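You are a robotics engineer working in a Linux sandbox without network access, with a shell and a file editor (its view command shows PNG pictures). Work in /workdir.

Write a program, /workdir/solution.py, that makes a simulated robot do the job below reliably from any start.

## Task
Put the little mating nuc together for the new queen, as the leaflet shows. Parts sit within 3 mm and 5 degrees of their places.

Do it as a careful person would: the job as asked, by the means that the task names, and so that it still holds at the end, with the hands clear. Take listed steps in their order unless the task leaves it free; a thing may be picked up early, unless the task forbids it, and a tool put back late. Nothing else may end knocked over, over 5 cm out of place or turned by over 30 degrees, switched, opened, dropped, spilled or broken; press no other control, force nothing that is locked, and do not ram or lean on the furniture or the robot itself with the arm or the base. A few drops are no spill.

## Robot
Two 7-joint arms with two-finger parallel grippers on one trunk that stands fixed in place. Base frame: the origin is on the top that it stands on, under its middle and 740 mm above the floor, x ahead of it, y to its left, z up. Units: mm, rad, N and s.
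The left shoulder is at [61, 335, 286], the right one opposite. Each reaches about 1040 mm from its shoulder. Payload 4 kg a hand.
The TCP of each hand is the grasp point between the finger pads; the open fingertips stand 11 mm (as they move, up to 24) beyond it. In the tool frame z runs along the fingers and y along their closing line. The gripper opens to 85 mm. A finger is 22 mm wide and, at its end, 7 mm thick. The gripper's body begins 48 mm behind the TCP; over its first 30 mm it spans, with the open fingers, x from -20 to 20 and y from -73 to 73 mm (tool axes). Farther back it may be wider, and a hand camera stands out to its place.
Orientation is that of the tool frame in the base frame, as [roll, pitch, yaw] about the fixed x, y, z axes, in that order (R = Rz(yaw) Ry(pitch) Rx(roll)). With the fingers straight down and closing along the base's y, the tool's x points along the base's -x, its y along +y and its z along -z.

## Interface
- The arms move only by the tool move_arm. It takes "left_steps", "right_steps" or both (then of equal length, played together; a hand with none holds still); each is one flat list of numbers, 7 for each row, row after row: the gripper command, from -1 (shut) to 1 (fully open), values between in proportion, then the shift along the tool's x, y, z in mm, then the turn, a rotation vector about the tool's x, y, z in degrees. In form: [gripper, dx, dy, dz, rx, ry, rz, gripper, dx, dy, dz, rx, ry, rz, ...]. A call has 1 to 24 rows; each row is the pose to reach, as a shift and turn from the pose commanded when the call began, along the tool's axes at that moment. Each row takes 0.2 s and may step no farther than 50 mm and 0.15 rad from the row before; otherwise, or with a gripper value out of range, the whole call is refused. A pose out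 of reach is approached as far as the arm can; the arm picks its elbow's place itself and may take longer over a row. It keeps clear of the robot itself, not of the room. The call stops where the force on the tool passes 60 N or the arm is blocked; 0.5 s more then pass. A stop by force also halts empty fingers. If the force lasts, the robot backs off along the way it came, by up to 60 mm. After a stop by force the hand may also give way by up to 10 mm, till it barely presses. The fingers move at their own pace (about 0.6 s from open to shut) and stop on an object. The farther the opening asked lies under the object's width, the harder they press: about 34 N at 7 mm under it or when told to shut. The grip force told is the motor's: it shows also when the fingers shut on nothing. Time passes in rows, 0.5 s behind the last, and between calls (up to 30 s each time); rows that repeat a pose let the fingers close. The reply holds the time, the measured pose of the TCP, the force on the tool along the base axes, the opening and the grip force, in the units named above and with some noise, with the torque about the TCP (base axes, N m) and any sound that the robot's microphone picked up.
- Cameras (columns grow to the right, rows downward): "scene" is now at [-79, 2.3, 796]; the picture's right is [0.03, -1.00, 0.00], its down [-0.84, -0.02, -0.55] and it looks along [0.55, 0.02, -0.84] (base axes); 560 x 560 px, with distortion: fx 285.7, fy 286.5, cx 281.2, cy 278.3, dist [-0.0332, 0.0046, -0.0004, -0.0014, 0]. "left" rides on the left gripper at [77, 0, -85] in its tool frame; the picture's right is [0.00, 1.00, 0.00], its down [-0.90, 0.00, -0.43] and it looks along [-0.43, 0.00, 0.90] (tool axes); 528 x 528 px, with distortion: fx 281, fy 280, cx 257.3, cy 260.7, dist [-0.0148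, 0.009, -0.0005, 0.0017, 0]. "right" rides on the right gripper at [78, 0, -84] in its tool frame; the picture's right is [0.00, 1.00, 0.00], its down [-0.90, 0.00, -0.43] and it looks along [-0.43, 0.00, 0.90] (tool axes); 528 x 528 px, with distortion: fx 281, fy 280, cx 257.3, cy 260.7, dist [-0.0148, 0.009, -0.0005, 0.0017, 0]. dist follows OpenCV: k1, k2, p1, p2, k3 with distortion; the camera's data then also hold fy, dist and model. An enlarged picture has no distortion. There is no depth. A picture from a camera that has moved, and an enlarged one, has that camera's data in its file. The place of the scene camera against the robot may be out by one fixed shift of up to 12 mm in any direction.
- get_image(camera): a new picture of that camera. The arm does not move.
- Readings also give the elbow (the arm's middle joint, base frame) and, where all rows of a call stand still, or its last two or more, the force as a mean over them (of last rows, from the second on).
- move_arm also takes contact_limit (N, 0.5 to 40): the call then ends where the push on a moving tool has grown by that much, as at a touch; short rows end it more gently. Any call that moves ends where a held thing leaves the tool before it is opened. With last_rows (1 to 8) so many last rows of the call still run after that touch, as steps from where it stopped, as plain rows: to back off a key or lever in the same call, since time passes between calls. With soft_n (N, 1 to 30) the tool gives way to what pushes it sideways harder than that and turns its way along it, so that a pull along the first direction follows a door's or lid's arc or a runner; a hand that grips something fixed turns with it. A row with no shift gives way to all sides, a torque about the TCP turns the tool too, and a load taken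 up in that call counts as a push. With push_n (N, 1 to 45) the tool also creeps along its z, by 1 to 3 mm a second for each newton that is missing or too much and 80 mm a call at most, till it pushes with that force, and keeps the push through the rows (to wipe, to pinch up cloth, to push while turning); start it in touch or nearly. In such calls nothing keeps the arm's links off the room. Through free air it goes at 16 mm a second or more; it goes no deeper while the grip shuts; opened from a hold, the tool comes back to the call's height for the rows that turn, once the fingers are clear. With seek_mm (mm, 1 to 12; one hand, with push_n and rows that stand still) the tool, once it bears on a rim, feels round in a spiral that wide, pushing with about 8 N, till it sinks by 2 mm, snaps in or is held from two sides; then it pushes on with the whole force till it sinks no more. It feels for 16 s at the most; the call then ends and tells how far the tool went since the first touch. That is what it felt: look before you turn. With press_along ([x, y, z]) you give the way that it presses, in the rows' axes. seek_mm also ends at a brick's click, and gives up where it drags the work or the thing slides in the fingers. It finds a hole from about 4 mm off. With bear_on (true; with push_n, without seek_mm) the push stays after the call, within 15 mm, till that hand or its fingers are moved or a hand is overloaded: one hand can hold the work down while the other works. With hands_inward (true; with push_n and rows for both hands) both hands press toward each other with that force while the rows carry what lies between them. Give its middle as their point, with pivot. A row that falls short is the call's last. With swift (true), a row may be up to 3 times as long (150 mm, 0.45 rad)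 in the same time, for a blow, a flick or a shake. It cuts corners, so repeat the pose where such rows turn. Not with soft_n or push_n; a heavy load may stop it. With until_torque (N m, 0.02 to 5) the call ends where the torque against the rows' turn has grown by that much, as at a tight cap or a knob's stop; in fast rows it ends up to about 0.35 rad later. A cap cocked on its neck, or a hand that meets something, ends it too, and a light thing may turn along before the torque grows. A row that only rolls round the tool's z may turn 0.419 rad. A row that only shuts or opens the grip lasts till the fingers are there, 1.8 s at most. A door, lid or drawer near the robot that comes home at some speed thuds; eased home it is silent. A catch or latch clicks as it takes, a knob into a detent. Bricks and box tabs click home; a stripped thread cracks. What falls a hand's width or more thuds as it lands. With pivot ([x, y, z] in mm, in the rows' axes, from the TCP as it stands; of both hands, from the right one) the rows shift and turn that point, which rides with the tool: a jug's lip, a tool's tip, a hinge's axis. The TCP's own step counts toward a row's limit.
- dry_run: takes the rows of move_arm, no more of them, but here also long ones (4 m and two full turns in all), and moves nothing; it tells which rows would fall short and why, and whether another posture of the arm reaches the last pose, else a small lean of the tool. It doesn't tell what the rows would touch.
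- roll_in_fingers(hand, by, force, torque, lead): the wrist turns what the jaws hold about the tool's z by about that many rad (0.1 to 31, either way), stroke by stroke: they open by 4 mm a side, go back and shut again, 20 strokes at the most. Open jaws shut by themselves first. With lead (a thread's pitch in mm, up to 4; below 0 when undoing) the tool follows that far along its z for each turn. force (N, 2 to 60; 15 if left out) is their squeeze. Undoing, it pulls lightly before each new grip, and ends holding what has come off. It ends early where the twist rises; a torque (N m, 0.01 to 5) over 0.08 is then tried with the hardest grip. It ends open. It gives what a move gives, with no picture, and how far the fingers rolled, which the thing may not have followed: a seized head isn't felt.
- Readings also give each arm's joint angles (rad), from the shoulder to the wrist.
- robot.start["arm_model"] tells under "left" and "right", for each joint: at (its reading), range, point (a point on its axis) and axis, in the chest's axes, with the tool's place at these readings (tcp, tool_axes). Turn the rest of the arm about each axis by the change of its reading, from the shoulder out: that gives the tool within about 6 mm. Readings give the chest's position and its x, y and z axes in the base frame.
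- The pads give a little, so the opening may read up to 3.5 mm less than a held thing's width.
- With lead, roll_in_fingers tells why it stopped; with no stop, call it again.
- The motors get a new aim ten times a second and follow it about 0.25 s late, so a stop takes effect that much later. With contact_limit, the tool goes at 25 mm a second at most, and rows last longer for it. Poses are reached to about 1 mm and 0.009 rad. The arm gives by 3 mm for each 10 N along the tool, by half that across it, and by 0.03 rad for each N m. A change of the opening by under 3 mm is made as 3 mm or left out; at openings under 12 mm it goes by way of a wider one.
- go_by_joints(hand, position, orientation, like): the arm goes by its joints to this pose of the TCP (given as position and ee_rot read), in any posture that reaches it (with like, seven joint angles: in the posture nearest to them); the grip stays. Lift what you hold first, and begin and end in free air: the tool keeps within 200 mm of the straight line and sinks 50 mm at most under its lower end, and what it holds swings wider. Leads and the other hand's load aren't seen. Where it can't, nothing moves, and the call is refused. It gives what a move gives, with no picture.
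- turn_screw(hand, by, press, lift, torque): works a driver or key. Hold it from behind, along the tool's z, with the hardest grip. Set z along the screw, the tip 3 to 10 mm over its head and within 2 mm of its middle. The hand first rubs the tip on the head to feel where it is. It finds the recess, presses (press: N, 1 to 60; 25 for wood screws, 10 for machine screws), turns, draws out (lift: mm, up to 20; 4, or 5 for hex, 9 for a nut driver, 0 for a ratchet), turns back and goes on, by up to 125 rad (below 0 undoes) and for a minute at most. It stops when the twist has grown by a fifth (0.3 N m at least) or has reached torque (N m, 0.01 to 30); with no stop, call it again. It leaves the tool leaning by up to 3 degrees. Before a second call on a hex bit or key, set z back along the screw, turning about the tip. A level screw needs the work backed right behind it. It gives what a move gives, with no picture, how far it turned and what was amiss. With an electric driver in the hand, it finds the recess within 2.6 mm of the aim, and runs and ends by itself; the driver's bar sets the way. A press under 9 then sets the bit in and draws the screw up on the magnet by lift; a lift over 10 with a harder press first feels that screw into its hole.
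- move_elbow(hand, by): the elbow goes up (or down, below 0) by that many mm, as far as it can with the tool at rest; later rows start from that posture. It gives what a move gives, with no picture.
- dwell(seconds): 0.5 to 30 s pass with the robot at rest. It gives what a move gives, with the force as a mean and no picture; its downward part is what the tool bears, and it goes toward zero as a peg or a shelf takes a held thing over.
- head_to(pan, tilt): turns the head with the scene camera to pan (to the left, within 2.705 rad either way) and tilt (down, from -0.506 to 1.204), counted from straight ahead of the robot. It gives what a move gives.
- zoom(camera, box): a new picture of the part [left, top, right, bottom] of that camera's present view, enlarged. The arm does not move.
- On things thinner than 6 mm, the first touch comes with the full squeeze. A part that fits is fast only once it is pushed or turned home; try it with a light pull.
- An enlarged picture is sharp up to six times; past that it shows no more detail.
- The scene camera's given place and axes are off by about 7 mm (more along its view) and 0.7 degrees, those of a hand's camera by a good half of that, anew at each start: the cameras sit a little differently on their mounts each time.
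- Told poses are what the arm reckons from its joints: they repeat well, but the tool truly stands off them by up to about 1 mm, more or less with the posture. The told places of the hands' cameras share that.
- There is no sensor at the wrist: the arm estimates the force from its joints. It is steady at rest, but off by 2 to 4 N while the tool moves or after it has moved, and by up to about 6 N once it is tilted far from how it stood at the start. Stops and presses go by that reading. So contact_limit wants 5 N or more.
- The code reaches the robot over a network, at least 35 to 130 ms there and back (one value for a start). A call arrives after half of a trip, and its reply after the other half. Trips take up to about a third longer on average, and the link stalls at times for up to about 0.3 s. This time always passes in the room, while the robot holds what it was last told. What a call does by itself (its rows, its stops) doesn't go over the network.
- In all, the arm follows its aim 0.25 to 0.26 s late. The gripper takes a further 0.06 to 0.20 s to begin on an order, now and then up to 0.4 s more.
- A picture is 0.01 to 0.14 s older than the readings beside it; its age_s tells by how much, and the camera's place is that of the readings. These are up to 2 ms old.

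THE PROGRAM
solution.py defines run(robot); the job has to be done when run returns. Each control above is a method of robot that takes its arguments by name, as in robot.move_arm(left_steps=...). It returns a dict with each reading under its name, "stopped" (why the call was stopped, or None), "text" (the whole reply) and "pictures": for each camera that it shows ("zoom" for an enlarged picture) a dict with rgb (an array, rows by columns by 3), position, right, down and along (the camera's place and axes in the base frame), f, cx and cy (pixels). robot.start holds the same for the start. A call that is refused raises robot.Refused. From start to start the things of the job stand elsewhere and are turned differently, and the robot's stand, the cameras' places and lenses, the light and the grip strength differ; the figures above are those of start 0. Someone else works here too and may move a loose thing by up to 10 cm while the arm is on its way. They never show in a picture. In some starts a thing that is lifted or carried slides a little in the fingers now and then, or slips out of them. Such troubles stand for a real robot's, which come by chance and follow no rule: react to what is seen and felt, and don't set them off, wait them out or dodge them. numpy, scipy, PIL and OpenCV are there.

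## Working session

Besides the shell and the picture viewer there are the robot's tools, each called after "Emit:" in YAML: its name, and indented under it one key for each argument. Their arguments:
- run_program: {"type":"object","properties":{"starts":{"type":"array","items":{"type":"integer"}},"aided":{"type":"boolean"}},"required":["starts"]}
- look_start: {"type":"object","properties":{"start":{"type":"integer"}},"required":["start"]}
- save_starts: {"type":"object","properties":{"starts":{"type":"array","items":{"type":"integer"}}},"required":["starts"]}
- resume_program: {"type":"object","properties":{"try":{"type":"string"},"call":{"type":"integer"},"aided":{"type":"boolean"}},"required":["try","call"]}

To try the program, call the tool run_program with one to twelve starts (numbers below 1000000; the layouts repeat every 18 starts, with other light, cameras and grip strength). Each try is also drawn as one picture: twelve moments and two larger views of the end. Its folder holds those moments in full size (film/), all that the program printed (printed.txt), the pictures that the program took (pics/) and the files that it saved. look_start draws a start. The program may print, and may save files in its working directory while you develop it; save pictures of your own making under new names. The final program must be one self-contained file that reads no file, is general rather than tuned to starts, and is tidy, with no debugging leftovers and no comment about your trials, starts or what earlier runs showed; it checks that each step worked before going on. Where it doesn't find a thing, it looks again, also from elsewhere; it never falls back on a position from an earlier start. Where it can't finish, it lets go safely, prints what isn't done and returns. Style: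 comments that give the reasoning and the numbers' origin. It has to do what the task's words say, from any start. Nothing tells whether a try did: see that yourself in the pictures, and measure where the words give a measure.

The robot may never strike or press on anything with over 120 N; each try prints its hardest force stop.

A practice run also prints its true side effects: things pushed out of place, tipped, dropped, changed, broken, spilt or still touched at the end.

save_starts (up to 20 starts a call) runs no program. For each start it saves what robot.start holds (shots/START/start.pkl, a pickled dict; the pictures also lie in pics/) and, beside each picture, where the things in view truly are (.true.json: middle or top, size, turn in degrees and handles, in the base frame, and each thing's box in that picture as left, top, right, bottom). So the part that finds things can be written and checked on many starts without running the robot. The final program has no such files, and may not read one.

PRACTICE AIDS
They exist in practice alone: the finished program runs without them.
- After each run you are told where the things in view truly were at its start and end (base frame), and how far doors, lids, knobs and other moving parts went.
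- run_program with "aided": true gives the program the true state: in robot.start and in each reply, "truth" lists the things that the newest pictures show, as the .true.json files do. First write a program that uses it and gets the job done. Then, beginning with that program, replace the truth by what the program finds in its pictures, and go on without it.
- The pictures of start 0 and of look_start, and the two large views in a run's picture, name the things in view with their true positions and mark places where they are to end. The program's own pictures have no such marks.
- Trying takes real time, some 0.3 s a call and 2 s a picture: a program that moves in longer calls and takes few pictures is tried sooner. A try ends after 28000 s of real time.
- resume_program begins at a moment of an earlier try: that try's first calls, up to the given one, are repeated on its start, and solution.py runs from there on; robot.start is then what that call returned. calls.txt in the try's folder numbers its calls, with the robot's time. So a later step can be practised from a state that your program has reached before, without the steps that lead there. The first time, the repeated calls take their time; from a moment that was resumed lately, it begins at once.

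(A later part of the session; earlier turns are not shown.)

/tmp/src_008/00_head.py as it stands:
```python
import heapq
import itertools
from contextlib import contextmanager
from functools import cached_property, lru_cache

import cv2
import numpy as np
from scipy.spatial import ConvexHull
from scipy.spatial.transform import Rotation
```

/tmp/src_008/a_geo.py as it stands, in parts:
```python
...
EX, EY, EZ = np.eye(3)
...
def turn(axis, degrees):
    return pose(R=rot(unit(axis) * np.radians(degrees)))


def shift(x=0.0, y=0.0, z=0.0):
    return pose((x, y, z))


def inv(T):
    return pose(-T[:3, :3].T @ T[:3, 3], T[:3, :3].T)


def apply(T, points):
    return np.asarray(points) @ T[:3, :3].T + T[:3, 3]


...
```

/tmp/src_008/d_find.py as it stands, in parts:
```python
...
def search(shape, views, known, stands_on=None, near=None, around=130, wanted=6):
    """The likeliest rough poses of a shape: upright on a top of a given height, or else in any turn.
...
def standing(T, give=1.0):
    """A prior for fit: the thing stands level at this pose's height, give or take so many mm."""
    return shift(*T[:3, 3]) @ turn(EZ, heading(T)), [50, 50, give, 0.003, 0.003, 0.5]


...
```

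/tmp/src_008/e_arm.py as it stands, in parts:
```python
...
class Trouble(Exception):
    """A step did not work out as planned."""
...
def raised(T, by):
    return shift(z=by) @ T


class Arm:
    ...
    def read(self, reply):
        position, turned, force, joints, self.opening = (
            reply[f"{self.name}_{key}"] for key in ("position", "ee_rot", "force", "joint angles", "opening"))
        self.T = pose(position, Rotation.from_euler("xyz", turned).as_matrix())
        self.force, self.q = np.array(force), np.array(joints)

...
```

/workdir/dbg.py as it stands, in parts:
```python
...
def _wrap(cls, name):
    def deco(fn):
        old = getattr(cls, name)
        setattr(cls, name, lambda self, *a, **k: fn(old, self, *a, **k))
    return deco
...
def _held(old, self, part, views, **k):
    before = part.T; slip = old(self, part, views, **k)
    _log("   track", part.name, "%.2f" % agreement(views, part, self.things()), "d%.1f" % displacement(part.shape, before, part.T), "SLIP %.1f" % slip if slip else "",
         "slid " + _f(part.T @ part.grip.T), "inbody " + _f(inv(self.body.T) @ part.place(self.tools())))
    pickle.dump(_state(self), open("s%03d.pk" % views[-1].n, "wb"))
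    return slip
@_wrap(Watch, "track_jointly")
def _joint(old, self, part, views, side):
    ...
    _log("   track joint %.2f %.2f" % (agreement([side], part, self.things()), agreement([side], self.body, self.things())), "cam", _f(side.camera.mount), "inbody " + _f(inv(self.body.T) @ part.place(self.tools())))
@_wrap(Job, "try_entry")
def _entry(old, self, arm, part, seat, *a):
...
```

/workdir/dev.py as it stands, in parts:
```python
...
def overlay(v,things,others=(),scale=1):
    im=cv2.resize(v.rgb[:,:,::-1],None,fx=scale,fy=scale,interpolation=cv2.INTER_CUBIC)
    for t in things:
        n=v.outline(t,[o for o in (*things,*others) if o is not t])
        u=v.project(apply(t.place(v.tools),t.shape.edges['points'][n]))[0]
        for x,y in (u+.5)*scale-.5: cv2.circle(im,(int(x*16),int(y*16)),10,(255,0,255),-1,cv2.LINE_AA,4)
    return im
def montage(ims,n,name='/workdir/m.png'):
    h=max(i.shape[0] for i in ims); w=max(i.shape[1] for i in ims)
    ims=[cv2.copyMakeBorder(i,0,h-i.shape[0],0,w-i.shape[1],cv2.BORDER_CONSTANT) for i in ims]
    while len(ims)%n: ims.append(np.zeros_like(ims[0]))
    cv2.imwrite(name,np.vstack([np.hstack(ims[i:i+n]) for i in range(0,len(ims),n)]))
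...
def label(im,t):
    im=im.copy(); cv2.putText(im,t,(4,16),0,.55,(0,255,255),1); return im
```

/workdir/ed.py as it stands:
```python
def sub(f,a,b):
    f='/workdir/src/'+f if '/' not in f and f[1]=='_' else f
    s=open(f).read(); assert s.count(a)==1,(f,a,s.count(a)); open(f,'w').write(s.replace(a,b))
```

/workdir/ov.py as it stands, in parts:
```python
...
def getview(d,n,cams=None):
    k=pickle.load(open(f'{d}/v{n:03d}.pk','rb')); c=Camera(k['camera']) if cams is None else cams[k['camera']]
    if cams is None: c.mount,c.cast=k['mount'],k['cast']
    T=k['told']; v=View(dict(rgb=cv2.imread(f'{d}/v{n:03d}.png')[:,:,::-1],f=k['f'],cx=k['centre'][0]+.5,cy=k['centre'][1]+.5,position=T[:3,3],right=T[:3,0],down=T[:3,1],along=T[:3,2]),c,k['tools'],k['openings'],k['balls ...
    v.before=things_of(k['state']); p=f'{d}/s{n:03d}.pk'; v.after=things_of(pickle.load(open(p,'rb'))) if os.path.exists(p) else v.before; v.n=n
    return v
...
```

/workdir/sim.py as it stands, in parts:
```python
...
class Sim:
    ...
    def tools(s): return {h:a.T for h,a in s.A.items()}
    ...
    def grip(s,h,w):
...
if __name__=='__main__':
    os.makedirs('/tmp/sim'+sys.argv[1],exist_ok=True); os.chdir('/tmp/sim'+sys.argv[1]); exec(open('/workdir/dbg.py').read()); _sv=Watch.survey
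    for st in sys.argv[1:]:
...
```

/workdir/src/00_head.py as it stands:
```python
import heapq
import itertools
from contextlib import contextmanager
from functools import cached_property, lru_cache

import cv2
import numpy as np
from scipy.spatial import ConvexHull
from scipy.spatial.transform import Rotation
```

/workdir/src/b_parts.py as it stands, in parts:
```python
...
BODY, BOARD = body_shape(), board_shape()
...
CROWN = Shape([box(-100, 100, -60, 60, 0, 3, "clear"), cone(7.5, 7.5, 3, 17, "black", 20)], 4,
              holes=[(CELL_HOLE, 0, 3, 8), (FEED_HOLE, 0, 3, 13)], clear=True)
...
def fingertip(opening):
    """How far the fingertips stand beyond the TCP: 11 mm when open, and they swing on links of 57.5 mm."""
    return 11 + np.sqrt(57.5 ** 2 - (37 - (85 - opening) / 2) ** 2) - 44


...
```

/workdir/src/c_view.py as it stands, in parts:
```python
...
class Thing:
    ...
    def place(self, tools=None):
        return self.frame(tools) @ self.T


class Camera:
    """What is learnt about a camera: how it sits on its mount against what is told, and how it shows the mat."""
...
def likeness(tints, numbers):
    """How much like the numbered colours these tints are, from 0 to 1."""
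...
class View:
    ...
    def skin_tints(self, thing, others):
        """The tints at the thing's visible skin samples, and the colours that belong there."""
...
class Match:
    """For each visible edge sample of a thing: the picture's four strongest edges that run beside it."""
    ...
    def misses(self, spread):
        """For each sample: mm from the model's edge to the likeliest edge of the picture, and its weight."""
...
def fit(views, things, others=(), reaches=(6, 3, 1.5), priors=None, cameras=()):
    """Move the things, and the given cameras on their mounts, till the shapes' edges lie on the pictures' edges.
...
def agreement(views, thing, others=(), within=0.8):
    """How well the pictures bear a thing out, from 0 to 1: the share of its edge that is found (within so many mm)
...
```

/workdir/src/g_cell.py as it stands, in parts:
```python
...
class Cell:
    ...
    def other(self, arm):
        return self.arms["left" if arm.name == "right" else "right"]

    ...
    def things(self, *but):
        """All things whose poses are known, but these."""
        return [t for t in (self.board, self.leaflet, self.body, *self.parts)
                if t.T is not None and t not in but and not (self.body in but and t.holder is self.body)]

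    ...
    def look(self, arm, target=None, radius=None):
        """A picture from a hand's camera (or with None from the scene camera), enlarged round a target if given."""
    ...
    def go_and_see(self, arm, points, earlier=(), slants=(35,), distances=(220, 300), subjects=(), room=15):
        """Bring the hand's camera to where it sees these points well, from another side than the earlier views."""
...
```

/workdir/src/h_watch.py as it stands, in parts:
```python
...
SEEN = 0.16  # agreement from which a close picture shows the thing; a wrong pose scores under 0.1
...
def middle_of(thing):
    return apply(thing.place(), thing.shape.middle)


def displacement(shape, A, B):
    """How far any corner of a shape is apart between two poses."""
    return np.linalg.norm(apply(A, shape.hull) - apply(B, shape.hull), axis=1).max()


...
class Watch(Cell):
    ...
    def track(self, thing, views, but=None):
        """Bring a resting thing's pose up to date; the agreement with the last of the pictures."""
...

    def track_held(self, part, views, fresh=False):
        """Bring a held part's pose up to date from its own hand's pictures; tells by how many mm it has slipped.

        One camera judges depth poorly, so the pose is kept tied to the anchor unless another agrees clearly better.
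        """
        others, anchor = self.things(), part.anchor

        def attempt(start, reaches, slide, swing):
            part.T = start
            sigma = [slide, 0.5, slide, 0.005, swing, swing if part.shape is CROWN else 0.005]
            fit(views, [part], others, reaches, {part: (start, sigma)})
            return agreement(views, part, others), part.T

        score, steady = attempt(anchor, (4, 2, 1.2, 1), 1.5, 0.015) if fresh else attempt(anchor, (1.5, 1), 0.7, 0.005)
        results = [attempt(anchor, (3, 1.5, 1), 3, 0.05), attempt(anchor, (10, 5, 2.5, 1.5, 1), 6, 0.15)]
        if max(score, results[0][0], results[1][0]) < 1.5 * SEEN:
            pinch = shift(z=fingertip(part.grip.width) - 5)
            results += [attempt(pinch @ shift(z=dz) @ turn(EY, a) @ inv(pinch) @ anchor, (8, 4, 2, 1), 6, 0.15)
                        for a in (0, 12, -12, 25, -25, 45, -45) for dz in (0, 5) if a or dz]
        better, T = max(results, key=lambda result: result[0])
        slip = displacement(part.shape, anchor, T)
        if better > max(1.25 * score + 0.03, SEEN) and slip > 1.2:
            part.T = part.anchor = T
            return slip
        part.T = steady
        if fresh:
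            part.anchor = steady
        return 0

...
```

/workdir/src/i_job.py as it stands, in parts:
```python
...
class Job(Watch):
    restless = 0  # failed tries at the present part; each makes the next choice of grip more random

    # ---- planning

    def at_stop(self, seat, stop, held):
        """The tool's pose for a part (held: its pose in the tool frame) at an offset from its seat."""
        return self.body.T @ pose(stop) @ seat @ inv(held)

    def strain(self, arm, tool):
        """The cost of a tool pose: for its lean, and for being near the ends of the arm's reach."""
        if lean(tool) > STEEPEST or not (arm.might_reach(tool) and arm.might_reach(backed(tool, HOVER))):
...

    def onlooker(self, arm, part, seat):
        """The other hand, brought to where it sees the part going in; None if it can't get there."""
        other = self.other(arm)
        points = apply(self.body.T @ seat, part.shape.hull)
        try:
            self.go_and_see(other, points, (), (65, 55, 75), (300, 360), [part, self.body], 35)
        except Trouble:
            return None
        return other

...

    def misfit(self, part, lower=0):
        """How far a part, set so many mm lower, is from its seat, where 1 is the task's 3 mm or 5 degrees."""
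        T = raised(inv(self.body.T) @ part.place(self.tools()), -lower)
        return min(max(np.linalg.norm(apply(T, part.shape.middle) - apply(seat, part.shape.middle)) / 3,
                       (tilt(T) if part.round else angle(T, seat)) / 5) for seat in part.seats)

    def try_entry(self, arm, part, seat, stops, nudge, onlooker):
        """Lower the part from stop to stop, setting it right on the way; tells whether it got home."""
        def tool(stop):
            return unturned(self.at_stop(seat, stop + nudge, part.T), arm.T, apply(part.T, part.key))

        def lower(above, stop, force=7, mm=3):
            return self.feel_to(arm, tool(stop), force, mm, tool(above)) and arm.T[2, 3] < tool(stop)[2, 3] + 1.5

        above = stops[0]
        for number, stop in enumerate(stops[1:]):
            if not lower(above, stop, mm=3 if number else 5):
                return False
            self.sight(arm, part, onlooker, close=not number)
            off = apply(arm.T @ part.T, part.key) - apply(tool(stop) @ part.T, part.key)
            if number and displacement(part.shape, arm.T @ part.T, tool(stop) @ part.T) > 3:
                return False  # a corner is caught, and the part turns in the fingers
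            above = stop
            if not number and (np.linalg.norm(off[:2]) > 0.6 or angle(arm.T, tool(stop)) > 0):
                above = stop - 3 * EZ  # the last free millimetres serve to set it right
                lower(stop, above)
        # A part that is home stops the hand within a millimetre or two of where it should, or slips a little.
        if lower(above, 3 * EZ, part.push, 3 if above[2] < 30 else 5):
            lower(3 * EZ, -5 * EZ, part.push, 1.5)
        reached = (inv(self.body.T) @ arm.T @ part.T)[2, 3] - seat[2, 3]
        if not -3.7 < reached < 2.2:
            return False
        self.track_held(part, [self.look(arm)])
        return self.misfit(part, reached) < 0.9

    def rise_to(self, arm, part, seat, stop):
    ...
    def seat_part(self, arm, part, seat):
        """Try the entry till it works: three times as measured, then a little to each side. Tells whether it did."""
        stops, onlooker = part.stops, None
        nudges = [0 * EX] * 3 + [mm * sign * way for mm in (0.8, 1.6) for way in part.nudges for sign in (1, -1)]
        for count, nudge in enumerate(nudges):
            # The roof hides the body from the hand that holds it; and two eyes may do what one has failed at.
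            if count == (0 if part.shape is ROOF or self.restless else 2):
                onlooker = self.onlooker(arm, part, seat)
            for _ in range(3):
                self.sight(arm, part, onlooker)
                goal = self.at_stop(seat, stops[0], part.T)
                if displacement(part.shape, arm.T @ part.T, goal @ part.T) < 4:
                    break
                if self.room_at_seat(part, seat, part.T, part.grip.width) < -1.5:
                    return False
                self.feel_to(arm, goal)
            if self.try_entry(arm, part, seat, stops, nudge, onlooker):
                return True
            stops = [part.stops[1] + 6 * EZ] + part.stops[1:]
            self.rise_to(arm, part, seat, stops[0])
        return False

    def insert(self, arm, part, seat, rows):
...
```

```bash
cd /workdir; grep -A32 "install comb frame" /tmp/sim1/log.txt | head -50 | cut -c1-200
```

```text
==== install comb frame
== plan comb frame right w 12 28 cost 0.0 (0.0 0.0 94.5|180.0 0.0 -90.0) lean 0 0.2s
#71 t104 l travel<park<pick n=9 (439.8 420.0 349.9|-180.0 0.0 -135.0) err [-0.2  0.  -0.1] 0.03 F [0 0 0] o85.0 [-1.   0.3 -1.   1.5  0.3  1.5  2.3] 
#72 t107 r travel<pick n=8 (399.7 -152.3 158.8|-179.8 -0.1 -45.0) err [-0.1 -0.1 -0.1] 0.05 F [0 0 0] o28.0  
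#73 view 26 right pick
   track comb frame 0.72 d0.2 (400.2 -151.7 9.4|0.0 -0.3 45.0)  inbody (-204.0 -62.4 0.1|0.0 -0.2 0.0)
#74 t108 r close_on<pick n=2 (399.9 -152.1 125.8|-179.7 -0.0 -45.0) err [ 0.  -0.  -0.1] 0.03 F [0 0 0] o28.0  
#75 t109 r feel_to<close_on<pick n=5 (399.9 -152.0 103.9|-179.7 -0.0 -45.0) err [-0.  0.  0.] 0.00 F [0 0 0] o28.0  
#76 t110 r jaws<close_on<pick n=1 (399.9 -152.0 103.9|-179.7 -0.0 -45.0) err [0. 0. 0.] 0.00 F [0 0 0] o11.2  
#77 t112 r feel_to<pick n=4 (399.9 -152.0 118.9|-179.7 -0.0 -45.0) err [0. 0. 0.] 0.00 F [0 0 0] o11.2  
#78 t112 r travel<pick n=1 (399.9 -152.0 128.9|-179.7 -0.0 -45.0) err [0. 0. 0.] 0.00 F [0 0 0] o11.2  
#79 view 27 right pick
   track comb frame 0.67 d0.1  slid (0.0 -0.0 0.1|-0.0 0.0 -0.0) inbody (-204.0 -62.4 25.1|0.0 -0.2 -0.0)
#80 t115 r travel<insert n=8 (449.3 -14.2 232.9|-180.0 0.0 -45.0) err [-0.1  0.   0. ] 0.04 F [0 0 0] o11.2  
#81 view 28 right sight<seat_part<insert
   track comb frame 0.49 d0.1  slid (-0.0 0.0 0.1|0.0 0.0 0.0) inbody (-72.0 0.1 129.0|0.0 -0.0 0.0)
   track nuc body 0.61 d0.3 (500.4 36.8 9.1|-0.0 0.0 45.0) 
#82 t119 r feel_to<lower<try_entry<seat_part n=17 (449.4 -14.1 151.7|-180.0 0.0 -45.0) err [ 0. -0.  0.] 0.00 F [0 0 0] o11.2  
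#83 view 29 right sight<try_entry<seat_part<insert
#84 view 30 right sight<try_entry<seat_part<insert
   track comb frame 0.34 d13.5 SLIP 13.6 slid (1.2 0.9 -11.2|0.2 1.8 0.2) inbody (-72.6 -4.2 59.4|-1.8 -0.2 -0.1)
   track nuc body 0.66 d0.3 (500.3 36.8 9.3|0.0 -0.0 45.0) 
#85 t121 r feel_to<lower<try_entry<seat_part n=2 (449.1 -13.1 143.7|179.9 1.1 -44.9) err [ 0.2 -0.6  6.1] 0.67 F [0 0 0] o11.2  STOP the force on the tool changed by as much as was asked
#86 t121 r feel_to<lower<try_entry<seat_part n=3 (449.1 -13.1 143.7|179.9 1.1 -44.9) err [ 0.2 -0.6 15.1] 0.67 F [0 0 0] o11.2  STOP the force on the tool changed by as much as was asked
   ENTRY comb frame False (-0.2 -1.5 32.1|-0.7 -0.1 -0.1)
#87 t122 r rise_to<seat_part<insert n=1 (449.1 -13.1 146.6|179.9 1.1 -44.9) err [ 0.  0. -0.] 0.00 F [0 0 0] o11.2  
#88 view 31 right sight<seat_part<insert
   track comb frame 0.35 d5.2 SLIP 5.2 slid (1.8 1.2 -16.1|0.2 2.0 0.3) inbody (-72.4 -2.6 58.9|-0.9 -0.1 -0.1)
   track nuc body 0.64 d0.1 (500.3 36.7 9.3|-0.0 -0.0 45.0) 
#89 t125 r rise_to<insert n=8 (449.1 -13.1 216.8|179.9 1.1 -44.9) err [0. 0. 0.] 0.00 F [0 0 0] o11.2  
!!!! Trouble('the comb frame does not go in')
==== install comb frame
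#90 t127 r travel<park<free_arm_for<inspect n=10 (440.0 -420.0 350.0|180.0 0.0 -44.9) err [0. 0. 0.] 0.02 F [0 0 0] o11.2 [-0.3  0.2 -0.   1.5  0.   1.4 -0.6] 
#92 t134 l travel<go_and_see<inspect<find n=29 (501.2 58.8 210.7|180.0 16.5 90.0) err [-0.  0. -0.] 0.03 F [0 0 0] o85.0 [ 0.3  0.5 -0.2  1.6 -0.2  1.  -1.9] 
#93 view 32 left inspect<find
#95 t143 l travel<go_and_see<inspect<find n=35 (440.8 37.1 200.0|-180.0 31.5 180.0) err [0.1 0.1 0.1] 0.05 F [0 0 0] o85.0 [ 0.3  0.5 -0.9  2.   1.2  0.9  1.3] 
#96 view 33 left inspect<find
#97 t145 l travel<park n=10 (439.7 419.9 350.1|180.0 0.0 -180.0) err [-0.3 -0.1  0.1] 0.08 F [0 0 0] o85.0 [-1.1  0.5 -1.4  1.5  0.5  1.6  2.9] 
#98 t149 r travel<set_down<hand_over n=14 (170.5 -102.4 109.0|179.8 2.0 30.3) err [0.  0.1 9.4] 0.04 F [0 0 0] o11.2 [ 0.6  0.3 -0.6  2.4  0.3  0.6 -0.9] STOP force
!!!! Trouble('the right hand did not arrive: force')
==== install comb frame
#99 t150 r travel<set_down<hand_over n=1 (170.5 -102.4 109.0|179.8 2.0 30.3) err [0.  0.1 9.4] 0.04 F [0 0 0] o11.2  STOP force
!!!! Trouble('the right hand did not arrive: force')
==== install comb frame
#100 t150 r travel<set_down n=1 (170.5 -102.4 109.0|179.8 2.0 30.3) err [0.  0.1 9.4] 0.04 F [0 0 0] o11.2  STOP force
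!!!! Trouble('the right hand did not arrive: force')
==== install comb frame
#101 t151 r travel<set_down<hand_over n=1 (170.5 -102.4 109.0|179.8 2.0 30.3) err [0.  0.1 9.4] 0.04 F [0 0 0] o11.2  STOP force
!!!! Trouble('the right hand did not arrive: force')
==== install comb frame
```

```bash
cd /workdir; cat > t26.py <<'E'
from ov import *
d=sys.argv[1]; ims=[]
for n in map(int,sys.argv[2:]):
    v=getview(d,n); 
    for L in (v.before,getview(d,int(sys.argv[-1])).after):
        L=[t for t in L if t.T is not None]; P=[t for t in L if t.held]
        m=Match(v,P[0],[t for t in L if t is not P[0]],1.6); like=likeness(*v.skin_tints(P[0],[t for t in L if t is not P[0]]))
        print(n,m.count,m.misses(.8)[1].mean(),len(like),like.mean())
        ims.append(label(overlay(v,P,L,1.3),str(n)))
montage(ims,2)
E
python t26.py /tmp/sim1 29 30
```

```text
29 41 0.2765841064907242 32 0.9999969
29 42 0.4167810394032897 32 0.9997508
30 41 0.2620773632694026 32 0.99999666
30 42 0.4134382477970123 32 0.9596113
```

View /workdir/m.png

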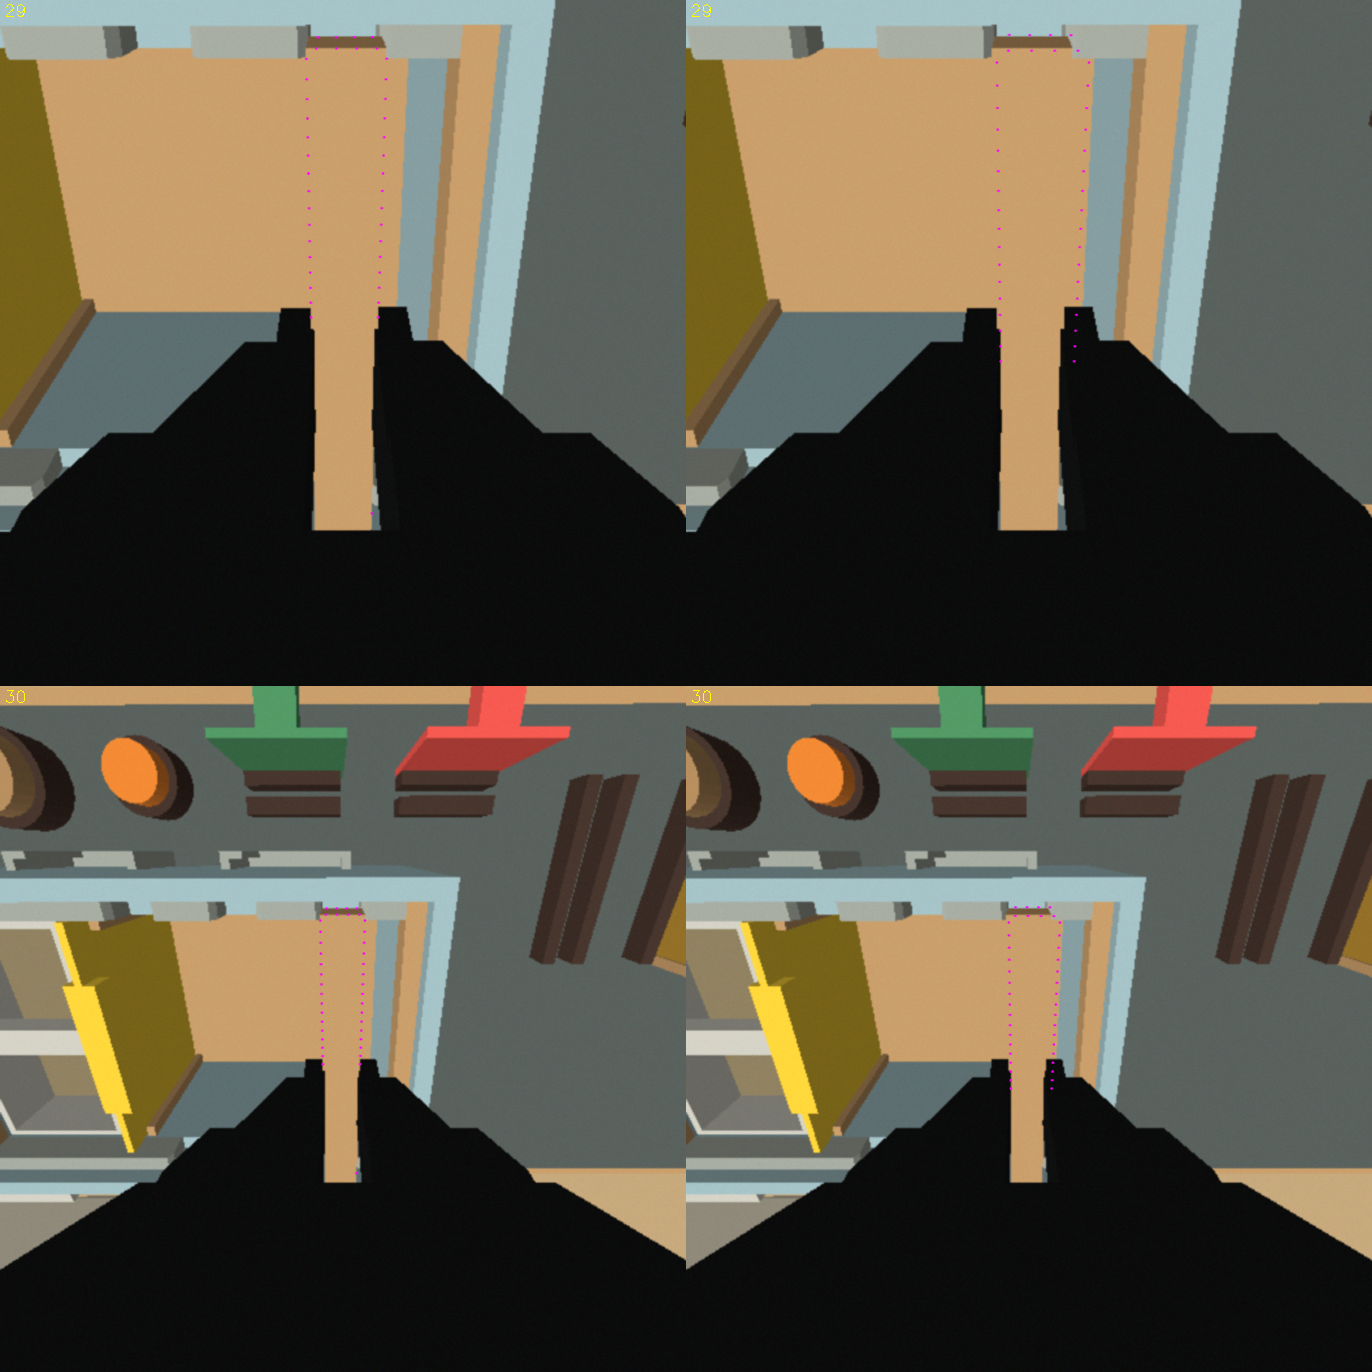

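```bash
cd /workdir; export OMP_NUM_THREADS=1 OPENBLAS_NUM_THREADS=1; (timeout 560 python t21.py 13 > /tmp/o1 2>&1 &  timeout 560 python t21.py 0 > /tmp/o2 2>&1; wait); cat /tmp/o1 /tmp/o2 | cut -c1-120
```

```text
 queen excluder left v10 anchor ( 0.8 -0.0  0.5|-0.2) 0.43
   v11 z131 0.41 | 0.41 ( 0.1 -0.0  0.1|-0.0) | 0.42 ( 0.2 -0.0  0.1|-0.1) 
   v13 z103 0.38 | 0.39 ( 0.1 -0.0  0.1| 0.0) | 0.38 ( 1.1 -0.0 -0.5| 0.9) 
   v14 z 89 0.40 | 0.40 ( 0.3 -0.0 -0.0| 0.2) | 0.40 ( 0.8 -0.0 -0.3| 0.5) 
   v15 z 73 0.38 | 0.37 ( 0.3 -0.0  0.0| 0.1) | 0.38 ( 0.7 -0.0 -0.3| 0.5) 
   v16 z 11 0.33 | 0.32 ( 0.2 -0.1  0.2| 0.2) | 0.32 ( 0.4 -0.1  0.2| 0.5) 

 feeder left v30 anchor ( 0.3  0.0  0.1|-0.4) 0.43

 comb frame right v38 anchor ( 1.1 -0.0  0.1|-0.3) 0.57
   v39 z129 0.54 | 0.55 ( 0.6  0.0  0.0| 0.2) | 0.55 ( 1.5  0.0  0.5| 1.3) 
   v41 z 46 0.50 | 0.51 ( 0.7  0.0 -0.0| 0.3) | 0.53 ( 1.5  0.0  0.2| 1.2) 
   v42 z 48 0.48 | 0.51 ( 0.6  0.0  0.0|-0.2) | 0.52 ( 0.7  0.0  0.1| 0.0) 
   v44 z 45 0.48 | 0.52 ( 0.6  0.0  0.0|-0.2) | 0.52 ( 0.7  0.0  0.1|-0.1) 
   v45 z 50 0.48 | 0.52 ( 0.6  0.0 -0.0|-0.2) | 0.52 ( 0.6  0.0 -0.0|-0.1) 
   v47 z 45 0.46 | 0.49 ( 0.7  0.0  0.0|-0.1) | 0.49 ( 1.0  0.0  0.1| 0.2) 
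   v48 z 48 0.48 | 0.52 ( 0.6  0.0  0.1|-0.2) | 0.52 ( 0.7  0.0  0.1|-0.2) 
   v50 z 46 0.46 | 0.50 ( 0.6  0.0  0.0|-0.3) | 0.50 ( 0.6  0.0  0.0|-0.3) 
   v51 z 36 0.46 | 0.50 ( 0.5  0.0  0.1|-0.3) | 0.50 ( 0.4  0.0  0.1|-0.5) 
   v52 z 51 0.47 | 0.52 ( 0.7  0.0  0.0|-0.2) | 0.52 ( 0.9  0.0  0.0| 0.1) 
   v54 z 45 0.47 | 0.51 ( 0.6  0.0  0.1|-0.3) | 0.51 ( 0.6  0.0  0.1|-0.2) 
   v55 z 48 0.47 | 0.52 ( 0.7  0.0 -0.0|-0.2) | 0.52 ( 1.0  0.0  0.1| 0.3) 
   v56 z 51 0.47 | 0.51 ( 0.6  0.0 -0.0|-0.1) | 0.51 ( 0.8  0.0 -0.1| 0.1) 
   v58 z 45 0.45 | 0.49 ( 0.7  0.0  0.0|-0.0) | 0.49 ( 0.9  0.0  0.1| 0.3) 
   v59 z 35 0.46 | 0.47 ( 1.0  0.0  0.0|-0.7) | 0.47 ( 1.0  0.0 -0.2|-1.0) 
   v60 z128 0.51 | 0.55 ( 0.7  0.0  0.1|-0.2) | 0.55 ( 0.8  0.0  0.1| 0.0) 
   v62 z 45 0.46 | 0.51 ( 0.7  0.0 -0.0|-0.1) | 0.51 ( 0.9  0.0  0.1| 0.2) 
   v63 z 50 0.45 | 0.50 ( 0.8  0.0  0.0|-0.0) | 0.50 ( 1.2  0.0  0.1| 0.5) 
   v65 z 46 0.47 | 0.50 ( 0.6  0.0 -0.0|-0.2) | 0.50 ( 0.6  0.0 -0.0|-0.1) 
   v66 z 50 0.48 | 0.52 ( 0.6  0.0 -0.0|-0.2) | 0.52 ( 0.6  0.0 -0.1|-0.2) 
   v68 z 45 0.48 | 0.51 ( 0.6  0.0  0.0|-0.2) | 0.51 ( 0.6  0.0  0.0|-0.1) 
   v69 z 49 0.48 | 0.52 ( 0.6  0.0 -0.0|-0.2) | 0.52 ( 0.8  0.0 -0.0| 0.0) 
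   v70 z 51 0.46 | 0.50 ( 0.6  0.0 -0.0|-0.2) | 0.50 ( 0.7  0.0 -0.0|-0.1) 
   v72 z 44 0.46 | 0.51 ( 0.7  0.0  0.0|-0.2) | 0.51 ( 0.8  0.0  0.1|-0.0) 
   v73 z 48 0.47 | 0.52 ( 0.6  0.0  0.1|-0.3) | 0.52 ( 0.6  0.0  0.3|-0.2) 
   v75 z 44 0.46 | 0.50 ( 0.5  0.0  0.2|-0.3) | 0.51 ( 0.5  0.0  0.3|-0.4) 
   v76 z 49 0.49 | 0.52 ( 0.5  0.0  0.1|-0.3) | 0.52 ( 0.5  0.0  0.1|-0.3) 
   v78 z 45 0.44 | 0.49 ( 0.6  0.0  0.2|-0.2) | 0.49 ( 0.7  0.0  0.3|-0.1) 
   v79 z 35 0.45 | 0.48 ( 0.9  0.0  0.1|-0.8) | 0.49 ( 0.2  0.0  0.1|-1.0) 

 comb frame right v106 anchor ( 1.0  0.0  0.1|-0.2) 0.60

 comb frame left v108 anchor (-0.8 -0.1 -0.2| 0.3) 0.61
   v109 z127 0.49 | 0.49 ( 0.1  0.0 -0.2| 0.3) | 0.47 ( 1.3 -0.0 -0.7|-1.1) 
   v111 z 44 0.48 | 0.49 (-0.1  0.0 -0.2|-0.5) | 0.49 (-0.6  0.0 -0.6|-1.2) 
   v112 z 36 0.45 | 0.45 (-0.2  0.0 -0.1|-0.4) | 0.44 ( 0.8  0.0  0.1| 0.6) 
   v113 z 19 0.38 | 0.43 (-1.2  0.0 -0.2| 0.9) | 0.47 (-3.1  0.1 -0.6|-0.9) 

 queen excluder left v11 anchor (-0.2 -0.1 -0.3| 0.1) 0.29
   v12 z132 0.26 | 0.26 (-0.0 -0.1 -0.4| 0.1) | 0.31 ( 3.0 -0.0 -0.1|-1.1) 
   v13 z130 0.24 | 0.25 (-0.0 -0.1 -0.4| 0.1) | 0.30 ( 3.0 -0.0  0.0|-1.1) 
   v15 z102 0.22 | 0.22 (-0.1 -0.1 -0.4| 0.2) | 0.29 ( 3.0 -0.1  0.0|-1.1) 
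   v16 z 88 0.23 | 0.23 (-0.1 -0.1 -0.4| 0.2) | 0.30 ( 2.9 -0.0 -0.0|-1.2) 
   v17 z 74 0.23 | 0.24 (-0.1 -0.1 -0.3| 0.2) | 0.30 ( 2.9 -0.0  0.1|-1.0) 
   v18 z 13 0.23 | 0.24 (-0.2  0.0 -0.2| 0.2) | 0.27 ( 2.3 -0.0  0.6|-1.4) 

 feeder left v22 anchor ( 3.9  0.2 -1.8| 1.0) 0.36
```

```bash
cd /workdir; cat > /tmp/e5.py <<'E'
import sys; sys.path.insert(0,'/workdir')
from ed import sub
s=open('/workdir/src/h_watch.py').read()
s=s[:s.index('    def track_held(self, part, views, fresh=False):')]+'''    def track_held(self, part, views, fresh=False, side=None):
        """Bring a held part's pose up to date from its own hand's pictures; tells by how many mm it has slipped.

        One camera judges depth poorly, so the pose is kept tied to the anchor unless another agrees clearly better.
        With a picture from the side, by the other hand, the body is fitted too, and so is that camera's place, because
        the two arms' readings disagree by a millimetre or two.
        """
        others, anchor, body, cameras = self.things(), part.anchor, self.body.T, []
        pinch = shift(z=fingertip(part.grip.width) - 5)
        if side:
            cameras, views = [Camera(side.camera.name)], views + [side]
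            cameras[0].cast, side.told, side.camera = side.camera.cast, side.T, cameras[0]

        def attempt(start, reaches, slide, swing):
            part.T, self.body.T = start, body
            priors = {part: (start, [slide, 0.3, slide, 0.004, swing, swing if part.shape is CROWN else 0.004])}
            if side:
                priors[self.body], side.camera.mount = standing(body, 2), np.eye(4)
            fit(views, list(priors), others, reaches, priors, cameras)
            inward = -(inv(pinch) @ part.T @ inv(anchor) @ pinch)[2, 3]  # its weight can only draw it outward
            return agreement(views, part, others) * (inward < 3), part.T, self.body.T

        reaches = (4, 2.5, 1.5, 1) if fresh or side else (1.5, 1)
        steady = attempt(anchor, reaches, 1.5, 0.015) if fresh else attempt(anchor, reaches, 0.7, 0.005)
        loose = [attempt(anchor, (3, 1.5, 1), 3, 0.05), attempt(anchor, (10, 5, 2.5, 1.5, 1), 6, 0.15)]
        if max(result[0] for result in (steady, *loose)) < 1.5 * SEEN:
            loose += [attempt(pinch @ shift(z=dz) @ turn(EY, a) @ inv(pinch) @ anchor, (8, 4, 2, 1), 6, 0.15)
                      for a, dz in ((0, 6), (12, 2), (-12, 2), (25, 2), (-25, 2), (45, 2), (-45, 2))]
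        best = max(loose, key=lambda result: result[0])
        slip = displacement(part.shape, anchor, best[1])
        slipped = best[0] > max(1.25 * steady[0] + 0.03, SEEN) and slip > 1.2
        _, part.T, self.body.T = best if slipped else steady
        if slipped or fresh:
            part.anchor = part.T
        return slip * slipped
'''
open('/workdir/src/h_watch.py','w').write(s)
s=open('/workdir/src/i_job.py').read()
a=s.index('    def onlooker(self'); b=s.index('    def misfit(self')
s=s[:a]+'''    def call_onlooker(self, arm, part, seat):
        """Bring the other hand to where it sees the part going in, if it can get there and hasn't been called yet."""
        if self.onlooker is None:
            self.onlooker = False
            with suppress(Trouble):
                points = apply(self.body.T @ raised(seat, part.stops[1][2]), part.shape.hull)
                self.go_and_see(self.other(arm), points, (), (65, 55, 75), (300, 360), [part, self.body], 35)
                self.onlooker = self.other(arm)

    def sight(self, arm, part, seat, close=False):
        """Measure the held part and the body in the same pictures, so that the camera's own errors cancel."""
        key, anchor, before = apply(part.place(self.tools()), part.key), part.anchor, self.body.T
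        views = [self.look(arm, key, 70)] if close and part.shape.radius < 100 else []
        views.append(self.look(arm))
        if not self.onlooker and self.track_held(part, views) > 2.5:  # so large a slip needs two eyes to measure it
            self.call_onlooker(arm, part, seat)
            if self.onlooker:
                part.anchor = anchor
        side = self.onlooker and self.look(self.onlooker, middle_of(self.body) + 40 * EZ, 170)
        # A body that was moved far fits in many wrong places; it needs a proper search.
        score = self.track(self.body, [side] if side else views)
        self.body.sure = score > SEEN and displacement(BODY, before, self.body.T) < 7
        if not self.body.sure:
            raise Trouble("the nuc body is not where it was")
        if side:
            self.track_held(part, views, side=side)

'''+s[b:]
open('/workdir/src/i_job.py','w').write(s)
sub('00_head.py','import contextmanager','import contextmanager, suppress')
sub('i_job.py','stops, nudge, onlooker):','stops, nudge):')
sub('i_job.py','self.sight(arm, part, onlooker, close=not number)','self.sight(arm, part, seat, close=not number)')
sub('i_job.py','''        self.track_held(part, [self.look(arm)])
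        return self.misfit(part, reached) < 0.9
''','''        self.sight(arm, part, seat)
        return self.misfit(part, reached) < 0.9
''')
sub('i_job.py','stops, onlooker = part.stops, None','stops, self.onlooker = part.stops, None')
sub('i_job.py','onlooker = self.onlooker(arm, part, seat)','self.call_onlooker(arm, part, seat)')
sub('i_job.py','self.sight(arm, part, onlooker)','self.sight(arm, part, seat)')
sub('i_job.py','stops, nudge, onlooker):','stops, nudge):') if 0 else None
s=open('/workdir/src/i_job.py').read().replace('stops, nudge, onlooker):','stops, nudge):'); open('/workdir/src/i_job.py','w').write(s)
sub('i_job.py','''each makes the next choice of grip more random
''','''each makes the next choice of grip more random
    onlooker = None  # the other hand while it watches a part go in; False if it can't
''')
s=open('/workdir/dbg.py').read()
a=s.index('@_wrap(Watch, "track_jointly")'); b=s.index('@_wrap(Job, "try_entry")')
s=s[:a]+s[b:]
s=s.replace('''"SLIP %.1f" % slip if slip else "",''','''"SLIP %.1f" % slip if slip else "", "JOINT" if k.get("side") else "",''')
open('/workdir/dbg.py','w').write(s)
E
python /tmp/e5.py; grep -n "onlooker" src/i_job.py
```

```text
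250:    def call_onlooker(self, arm, part, seat):
252:        if self.onlooker is None:
253:            self.onlooker = False
257:                self.onlooker = self.other(arm)
264:        if not self.onlooker and self.track_held(part, views) > 2.5:  # so large a slip needs two eyes to measure it
265:            self.call_onlooker(arm, part, seat)
266:            if self.onlooker:
268:        side = self.onlooker and self.look(self.onlooker, middle_of(self.body) + 40 * EZ, 170)
283:    def try_entry(self, arm, part, seat, stops, nudge, onlooker):
295:            self.sight(arm, part, onlooker, close=not number)
320:        stops, onlooker = part.stops, None
325:                onlooker = self.onlooker(arm, part, seat)
327:                self.sight(arm, part, onlooker)
334:            if self.try_entry(arm, part, seat, stops, nudge, onlooker):Traceback (most recent call last):
  File "/tmp/e5.py", line 72, in <module>
    sub('00_head.py','import contextmanager','import contextmanager, suppress')
    ~~~^^^^^^^^^^^^^^^^^^^^^^^^^^^^^^^^^^^^^^^^^^^^^^^^^^^^^^^^^^^^^^^^^^^^^^^^
  File "/workdir/ed.py", line 3, in sub
    s=open(f).read(); assert s.count(a)==1,(f,a,s.count(a)); open(f,'w').write(s.replace(a,b))
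      ~~~~^^^
FileNotFoundError: [Errno 2] No such file or directory: '00_head.py'
```

```bash
cd /workdir; sed -i "s/f\[1\]=='_' else f/'_' in f[1:3] else f/" ed.py; cat > /tmp/e6.py <<'E'
import sys; sys.path.insert(0,'/workdir')
from ed import sub
src=open('/tmp/e5.py').read()
exec(src[src.index("sub('00_head.py'"):])
sub('i_job.py','self.body.sure = score > SEEN and','self.body.sure = score > 0.75 * SEEN and')
E
python /tmp/e6.py; grep -n "onlooker" src/i_job.py; export OMP_NUM_THREADS=1 OPENBLAS_NUM_THREADS=1; (timeout 560 python sim.py 1 > /tmp/o1 2>&1 &  timeout 560 python sim.py 13 > /tmp/o2 2>&1; wait); cat /tmp/o1 /tmp/o2 | grep -v "sim: contact"
```

```text
250:    def call_onlooker(self, arm, part, seat):
252:        if self.onlooker is None:
253:            self.onlooker = False
257:                self.onlooker = self.other(arm)
264:        if not self.onlooker and self.track_held(part, views) > 2.5:  # so large a slip needs two eyes to measure it
265:            self.call_onlooker(arm, part, seat)
266:            if self.onlooker:
268:        side = self.onlooker and self.look(self.onlooker, middle_of(self.body) + 40 * EZ, 170)
283:    def try_entry(self, arm, part, seat, stops, nudge, onlooker):
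295:            self.sight(arm, part, onlooker, close=not number)
320:        stops, onlooker = part.stops, None
325:                onlooker = self.onlooker(arm, part, seat)
327:                self.sight(arm, part, onlooker)
334:            if self.try_entry(arm, part, seat, stops, nudge, onlooker):
Traceback (most recent call last):
  File "/workdir/sim.py", line 151, in <module>
    os.makedirs('/tmp/sim'+sys.argv[1],exist_ok=True); os.chdir('/tmp/sim'+sys.argv[1]); exec(open('/workdir/dbg.py').read()); _sv=Watch.survey
                                                                                         ~~~~^^^^^^^^^^^^^^^^^^^^^^^^^^^^^^^^
  File "<string>", line 70, in <module>
  File "<string>", line 26, in deco
AttributeError: type object 'Watch' has no attribute 'track_jointly'
Traceback (most recent call last):
  File "/workdir/sim.py", line 151, in <module>
    os.makedirs('/tmp/sim'+sys.argv[1],exist_ok=True); os.chdir('/tmp/sim'+sys.argv[1]); exec(open('/workdir/dbg.py').read()); _sv=Watch.survey
                                                                                         ~~~~^^^^^^^^^^^^^^^^^^^^^^^^^^^^^^^^
  File "<string>", line 70, in <module>
  File "<string>", line 26, in deco
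AttributeError: type object 'Watch' has no attribute 'track_jointly'Traceback (most recent call last):
  File "/tmp/e6.py", line 4, in <module>
    exec(src[src.index("sub('00_head.py'"):])
    ~~~~^^^^^^^^^^^^^^^^^^^^^^^^^^^^^^^^^^^^^
  File "<string>", line 2, in <module>
  File "/workdir/ed.py", line 3, in sub
    s=open(f).read(); assert s.count(a)==1,(f,a,s.count(a)); open(f,'w').write(s.replace(a,b))
                             ^^^^^^^^^^^^^
AssertionError: ('/workdir/src/i_job.py', 'stops, nudge, onlooker):', 2)
```

```bash
cd /workdir; cat > /tmp/e6.py <<'E'
import sys; sys.path.insert(0,'/workdir')
from ed import sub
src=open('/tmp/e5.py').read()
exec(src[src.index("sub('i_job.py','self.sight(arm, part, onlooker, close"):])
sub('i_job.py','self.body.sure = score > SEEN and','self.body.sure = score > 0.75 * SEEN and')
E
python /tmp/e6.py; grep -n "onlooker" src/i_job.py; export OMP_NUM_THREADS=1 OPENBLAS_NUM_THREADS=1; (timeout 560 python sim.py 1 > /tmp/o1 2>&1 &  timeout 560 python sim.py 13 > /tmp/o2 2>&1; wait); cat /tmp/o1 /tmp/o2 | grep -v "sim: contact"
```

```text
10:    onlooker = None  # the other hand while it watches a part go in; False if it can't
251:    def call_onlooker(self, arm, part, seat):
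253:        if self.onlooker is None:
254:            self.onlooker = False
258:                self.onlooker = self.other(arm)
265:        if not self.onlooker and self.track_held(part, views) > 2.5:  # so large a slip needs two eyes to measure it
266:            self.call_onlooker(arm, part, seat)
267:            if self.onlooker:
269:        side = self.onlooker and self.look(self.onlooker, middle_of(self.body) + 40 * EZ, 170)
321:        stops, self.onlooker = part.stops, None
326:                self.call_onlooker(arm, part, seat)
=== start 1
survey 36s body True nuc b:0.2 queen:0.9 feede:0.3 comb :0.4 comb :0.6 comb :0.6 vent :0.5 entra:0.3 crown:0.4 cork:0.3 cell :0.4 roof:0.2
The queen excluder is in.
The feeder is in.
The comb frame is in.
The comb frame is in.
The comb frame is in.
Trying again: the vent slide is caught on something
Trying again: the entrance slide is caught on something
Trying again: the vent slide is caught on something
Trying again: the entrance slide is caught on something
Trying again: the vent slide is caught on something
Trying again: the entrance slide is caught on something
Trying again: the vent slide is caught on something
Trying again: the entrance slide is caught on something
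Trying again: the vent slide is caught on something
Trying again: the entrance slide is caught on something
Trying again: the vent slide is caught on something
   sim: go_by_joints right [-0.03  0.19  0.26  1.52 -0.05  1.45 -0.41]
Trying again: the entrance slide is caught on something
Trying again: the vent slide is caught on something
Trying again: the entrance slide is caught on something
Not done: vent slide, entrance slide, crown board, cork, cell plug, roof
END t=626 pics=127 hits=[] queen  0.2, fondan 0.1, comb f 0.3, comb f 0.6, comb f 0.5, entran 87.7, vent s 106.7, crown  271.6, cell p 139.2, feed h 136.6, nuc ro 278.5
cpu 182
<string>:27: UserWarning: Gimbal lock detected. Setting third angle to zero since it is not possible to uniquely determine all angles.
=== start 13
survey 33s body True nuc b:0.2 queen:0.6 feede:0.3 comb :0.4 comb :0.5 comb :0.6 vent :20.8 entra:0.4 crown:0.6 cork:0.2 cell :0.3 roof:0.2
The queen excluder is in.
The feeder is in.
The comb frame is in.
The comb frame is in.
The comb frame is in.
The vent slide is in.
Trying again: the entrance slide can't be put in as it was held
Trying again: the entrance slide can't be put in as it was held
Trying again: the entrance slide can't be put in as it was held
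Trying again: the entrance slide can't be put in as it was held
Trying again: the entrance slide can't be put in as it was held
Trying again: the entrance slide can't be put in as it was held
Trying again: the entrance slide can't be put in as it was held
Not done: entrance slide, crown board, cork, cell plug, roof
END t=518 pics=110 hits=[] queen  0.1, comb f 0.5, comb f 0.5, comb f 0.4, crown  338.1, cell p 197.8, feed h 224.8, nuc ro 296.5, fondan 0.3, entran 370.3, vent s 0.2
cpu 179
```

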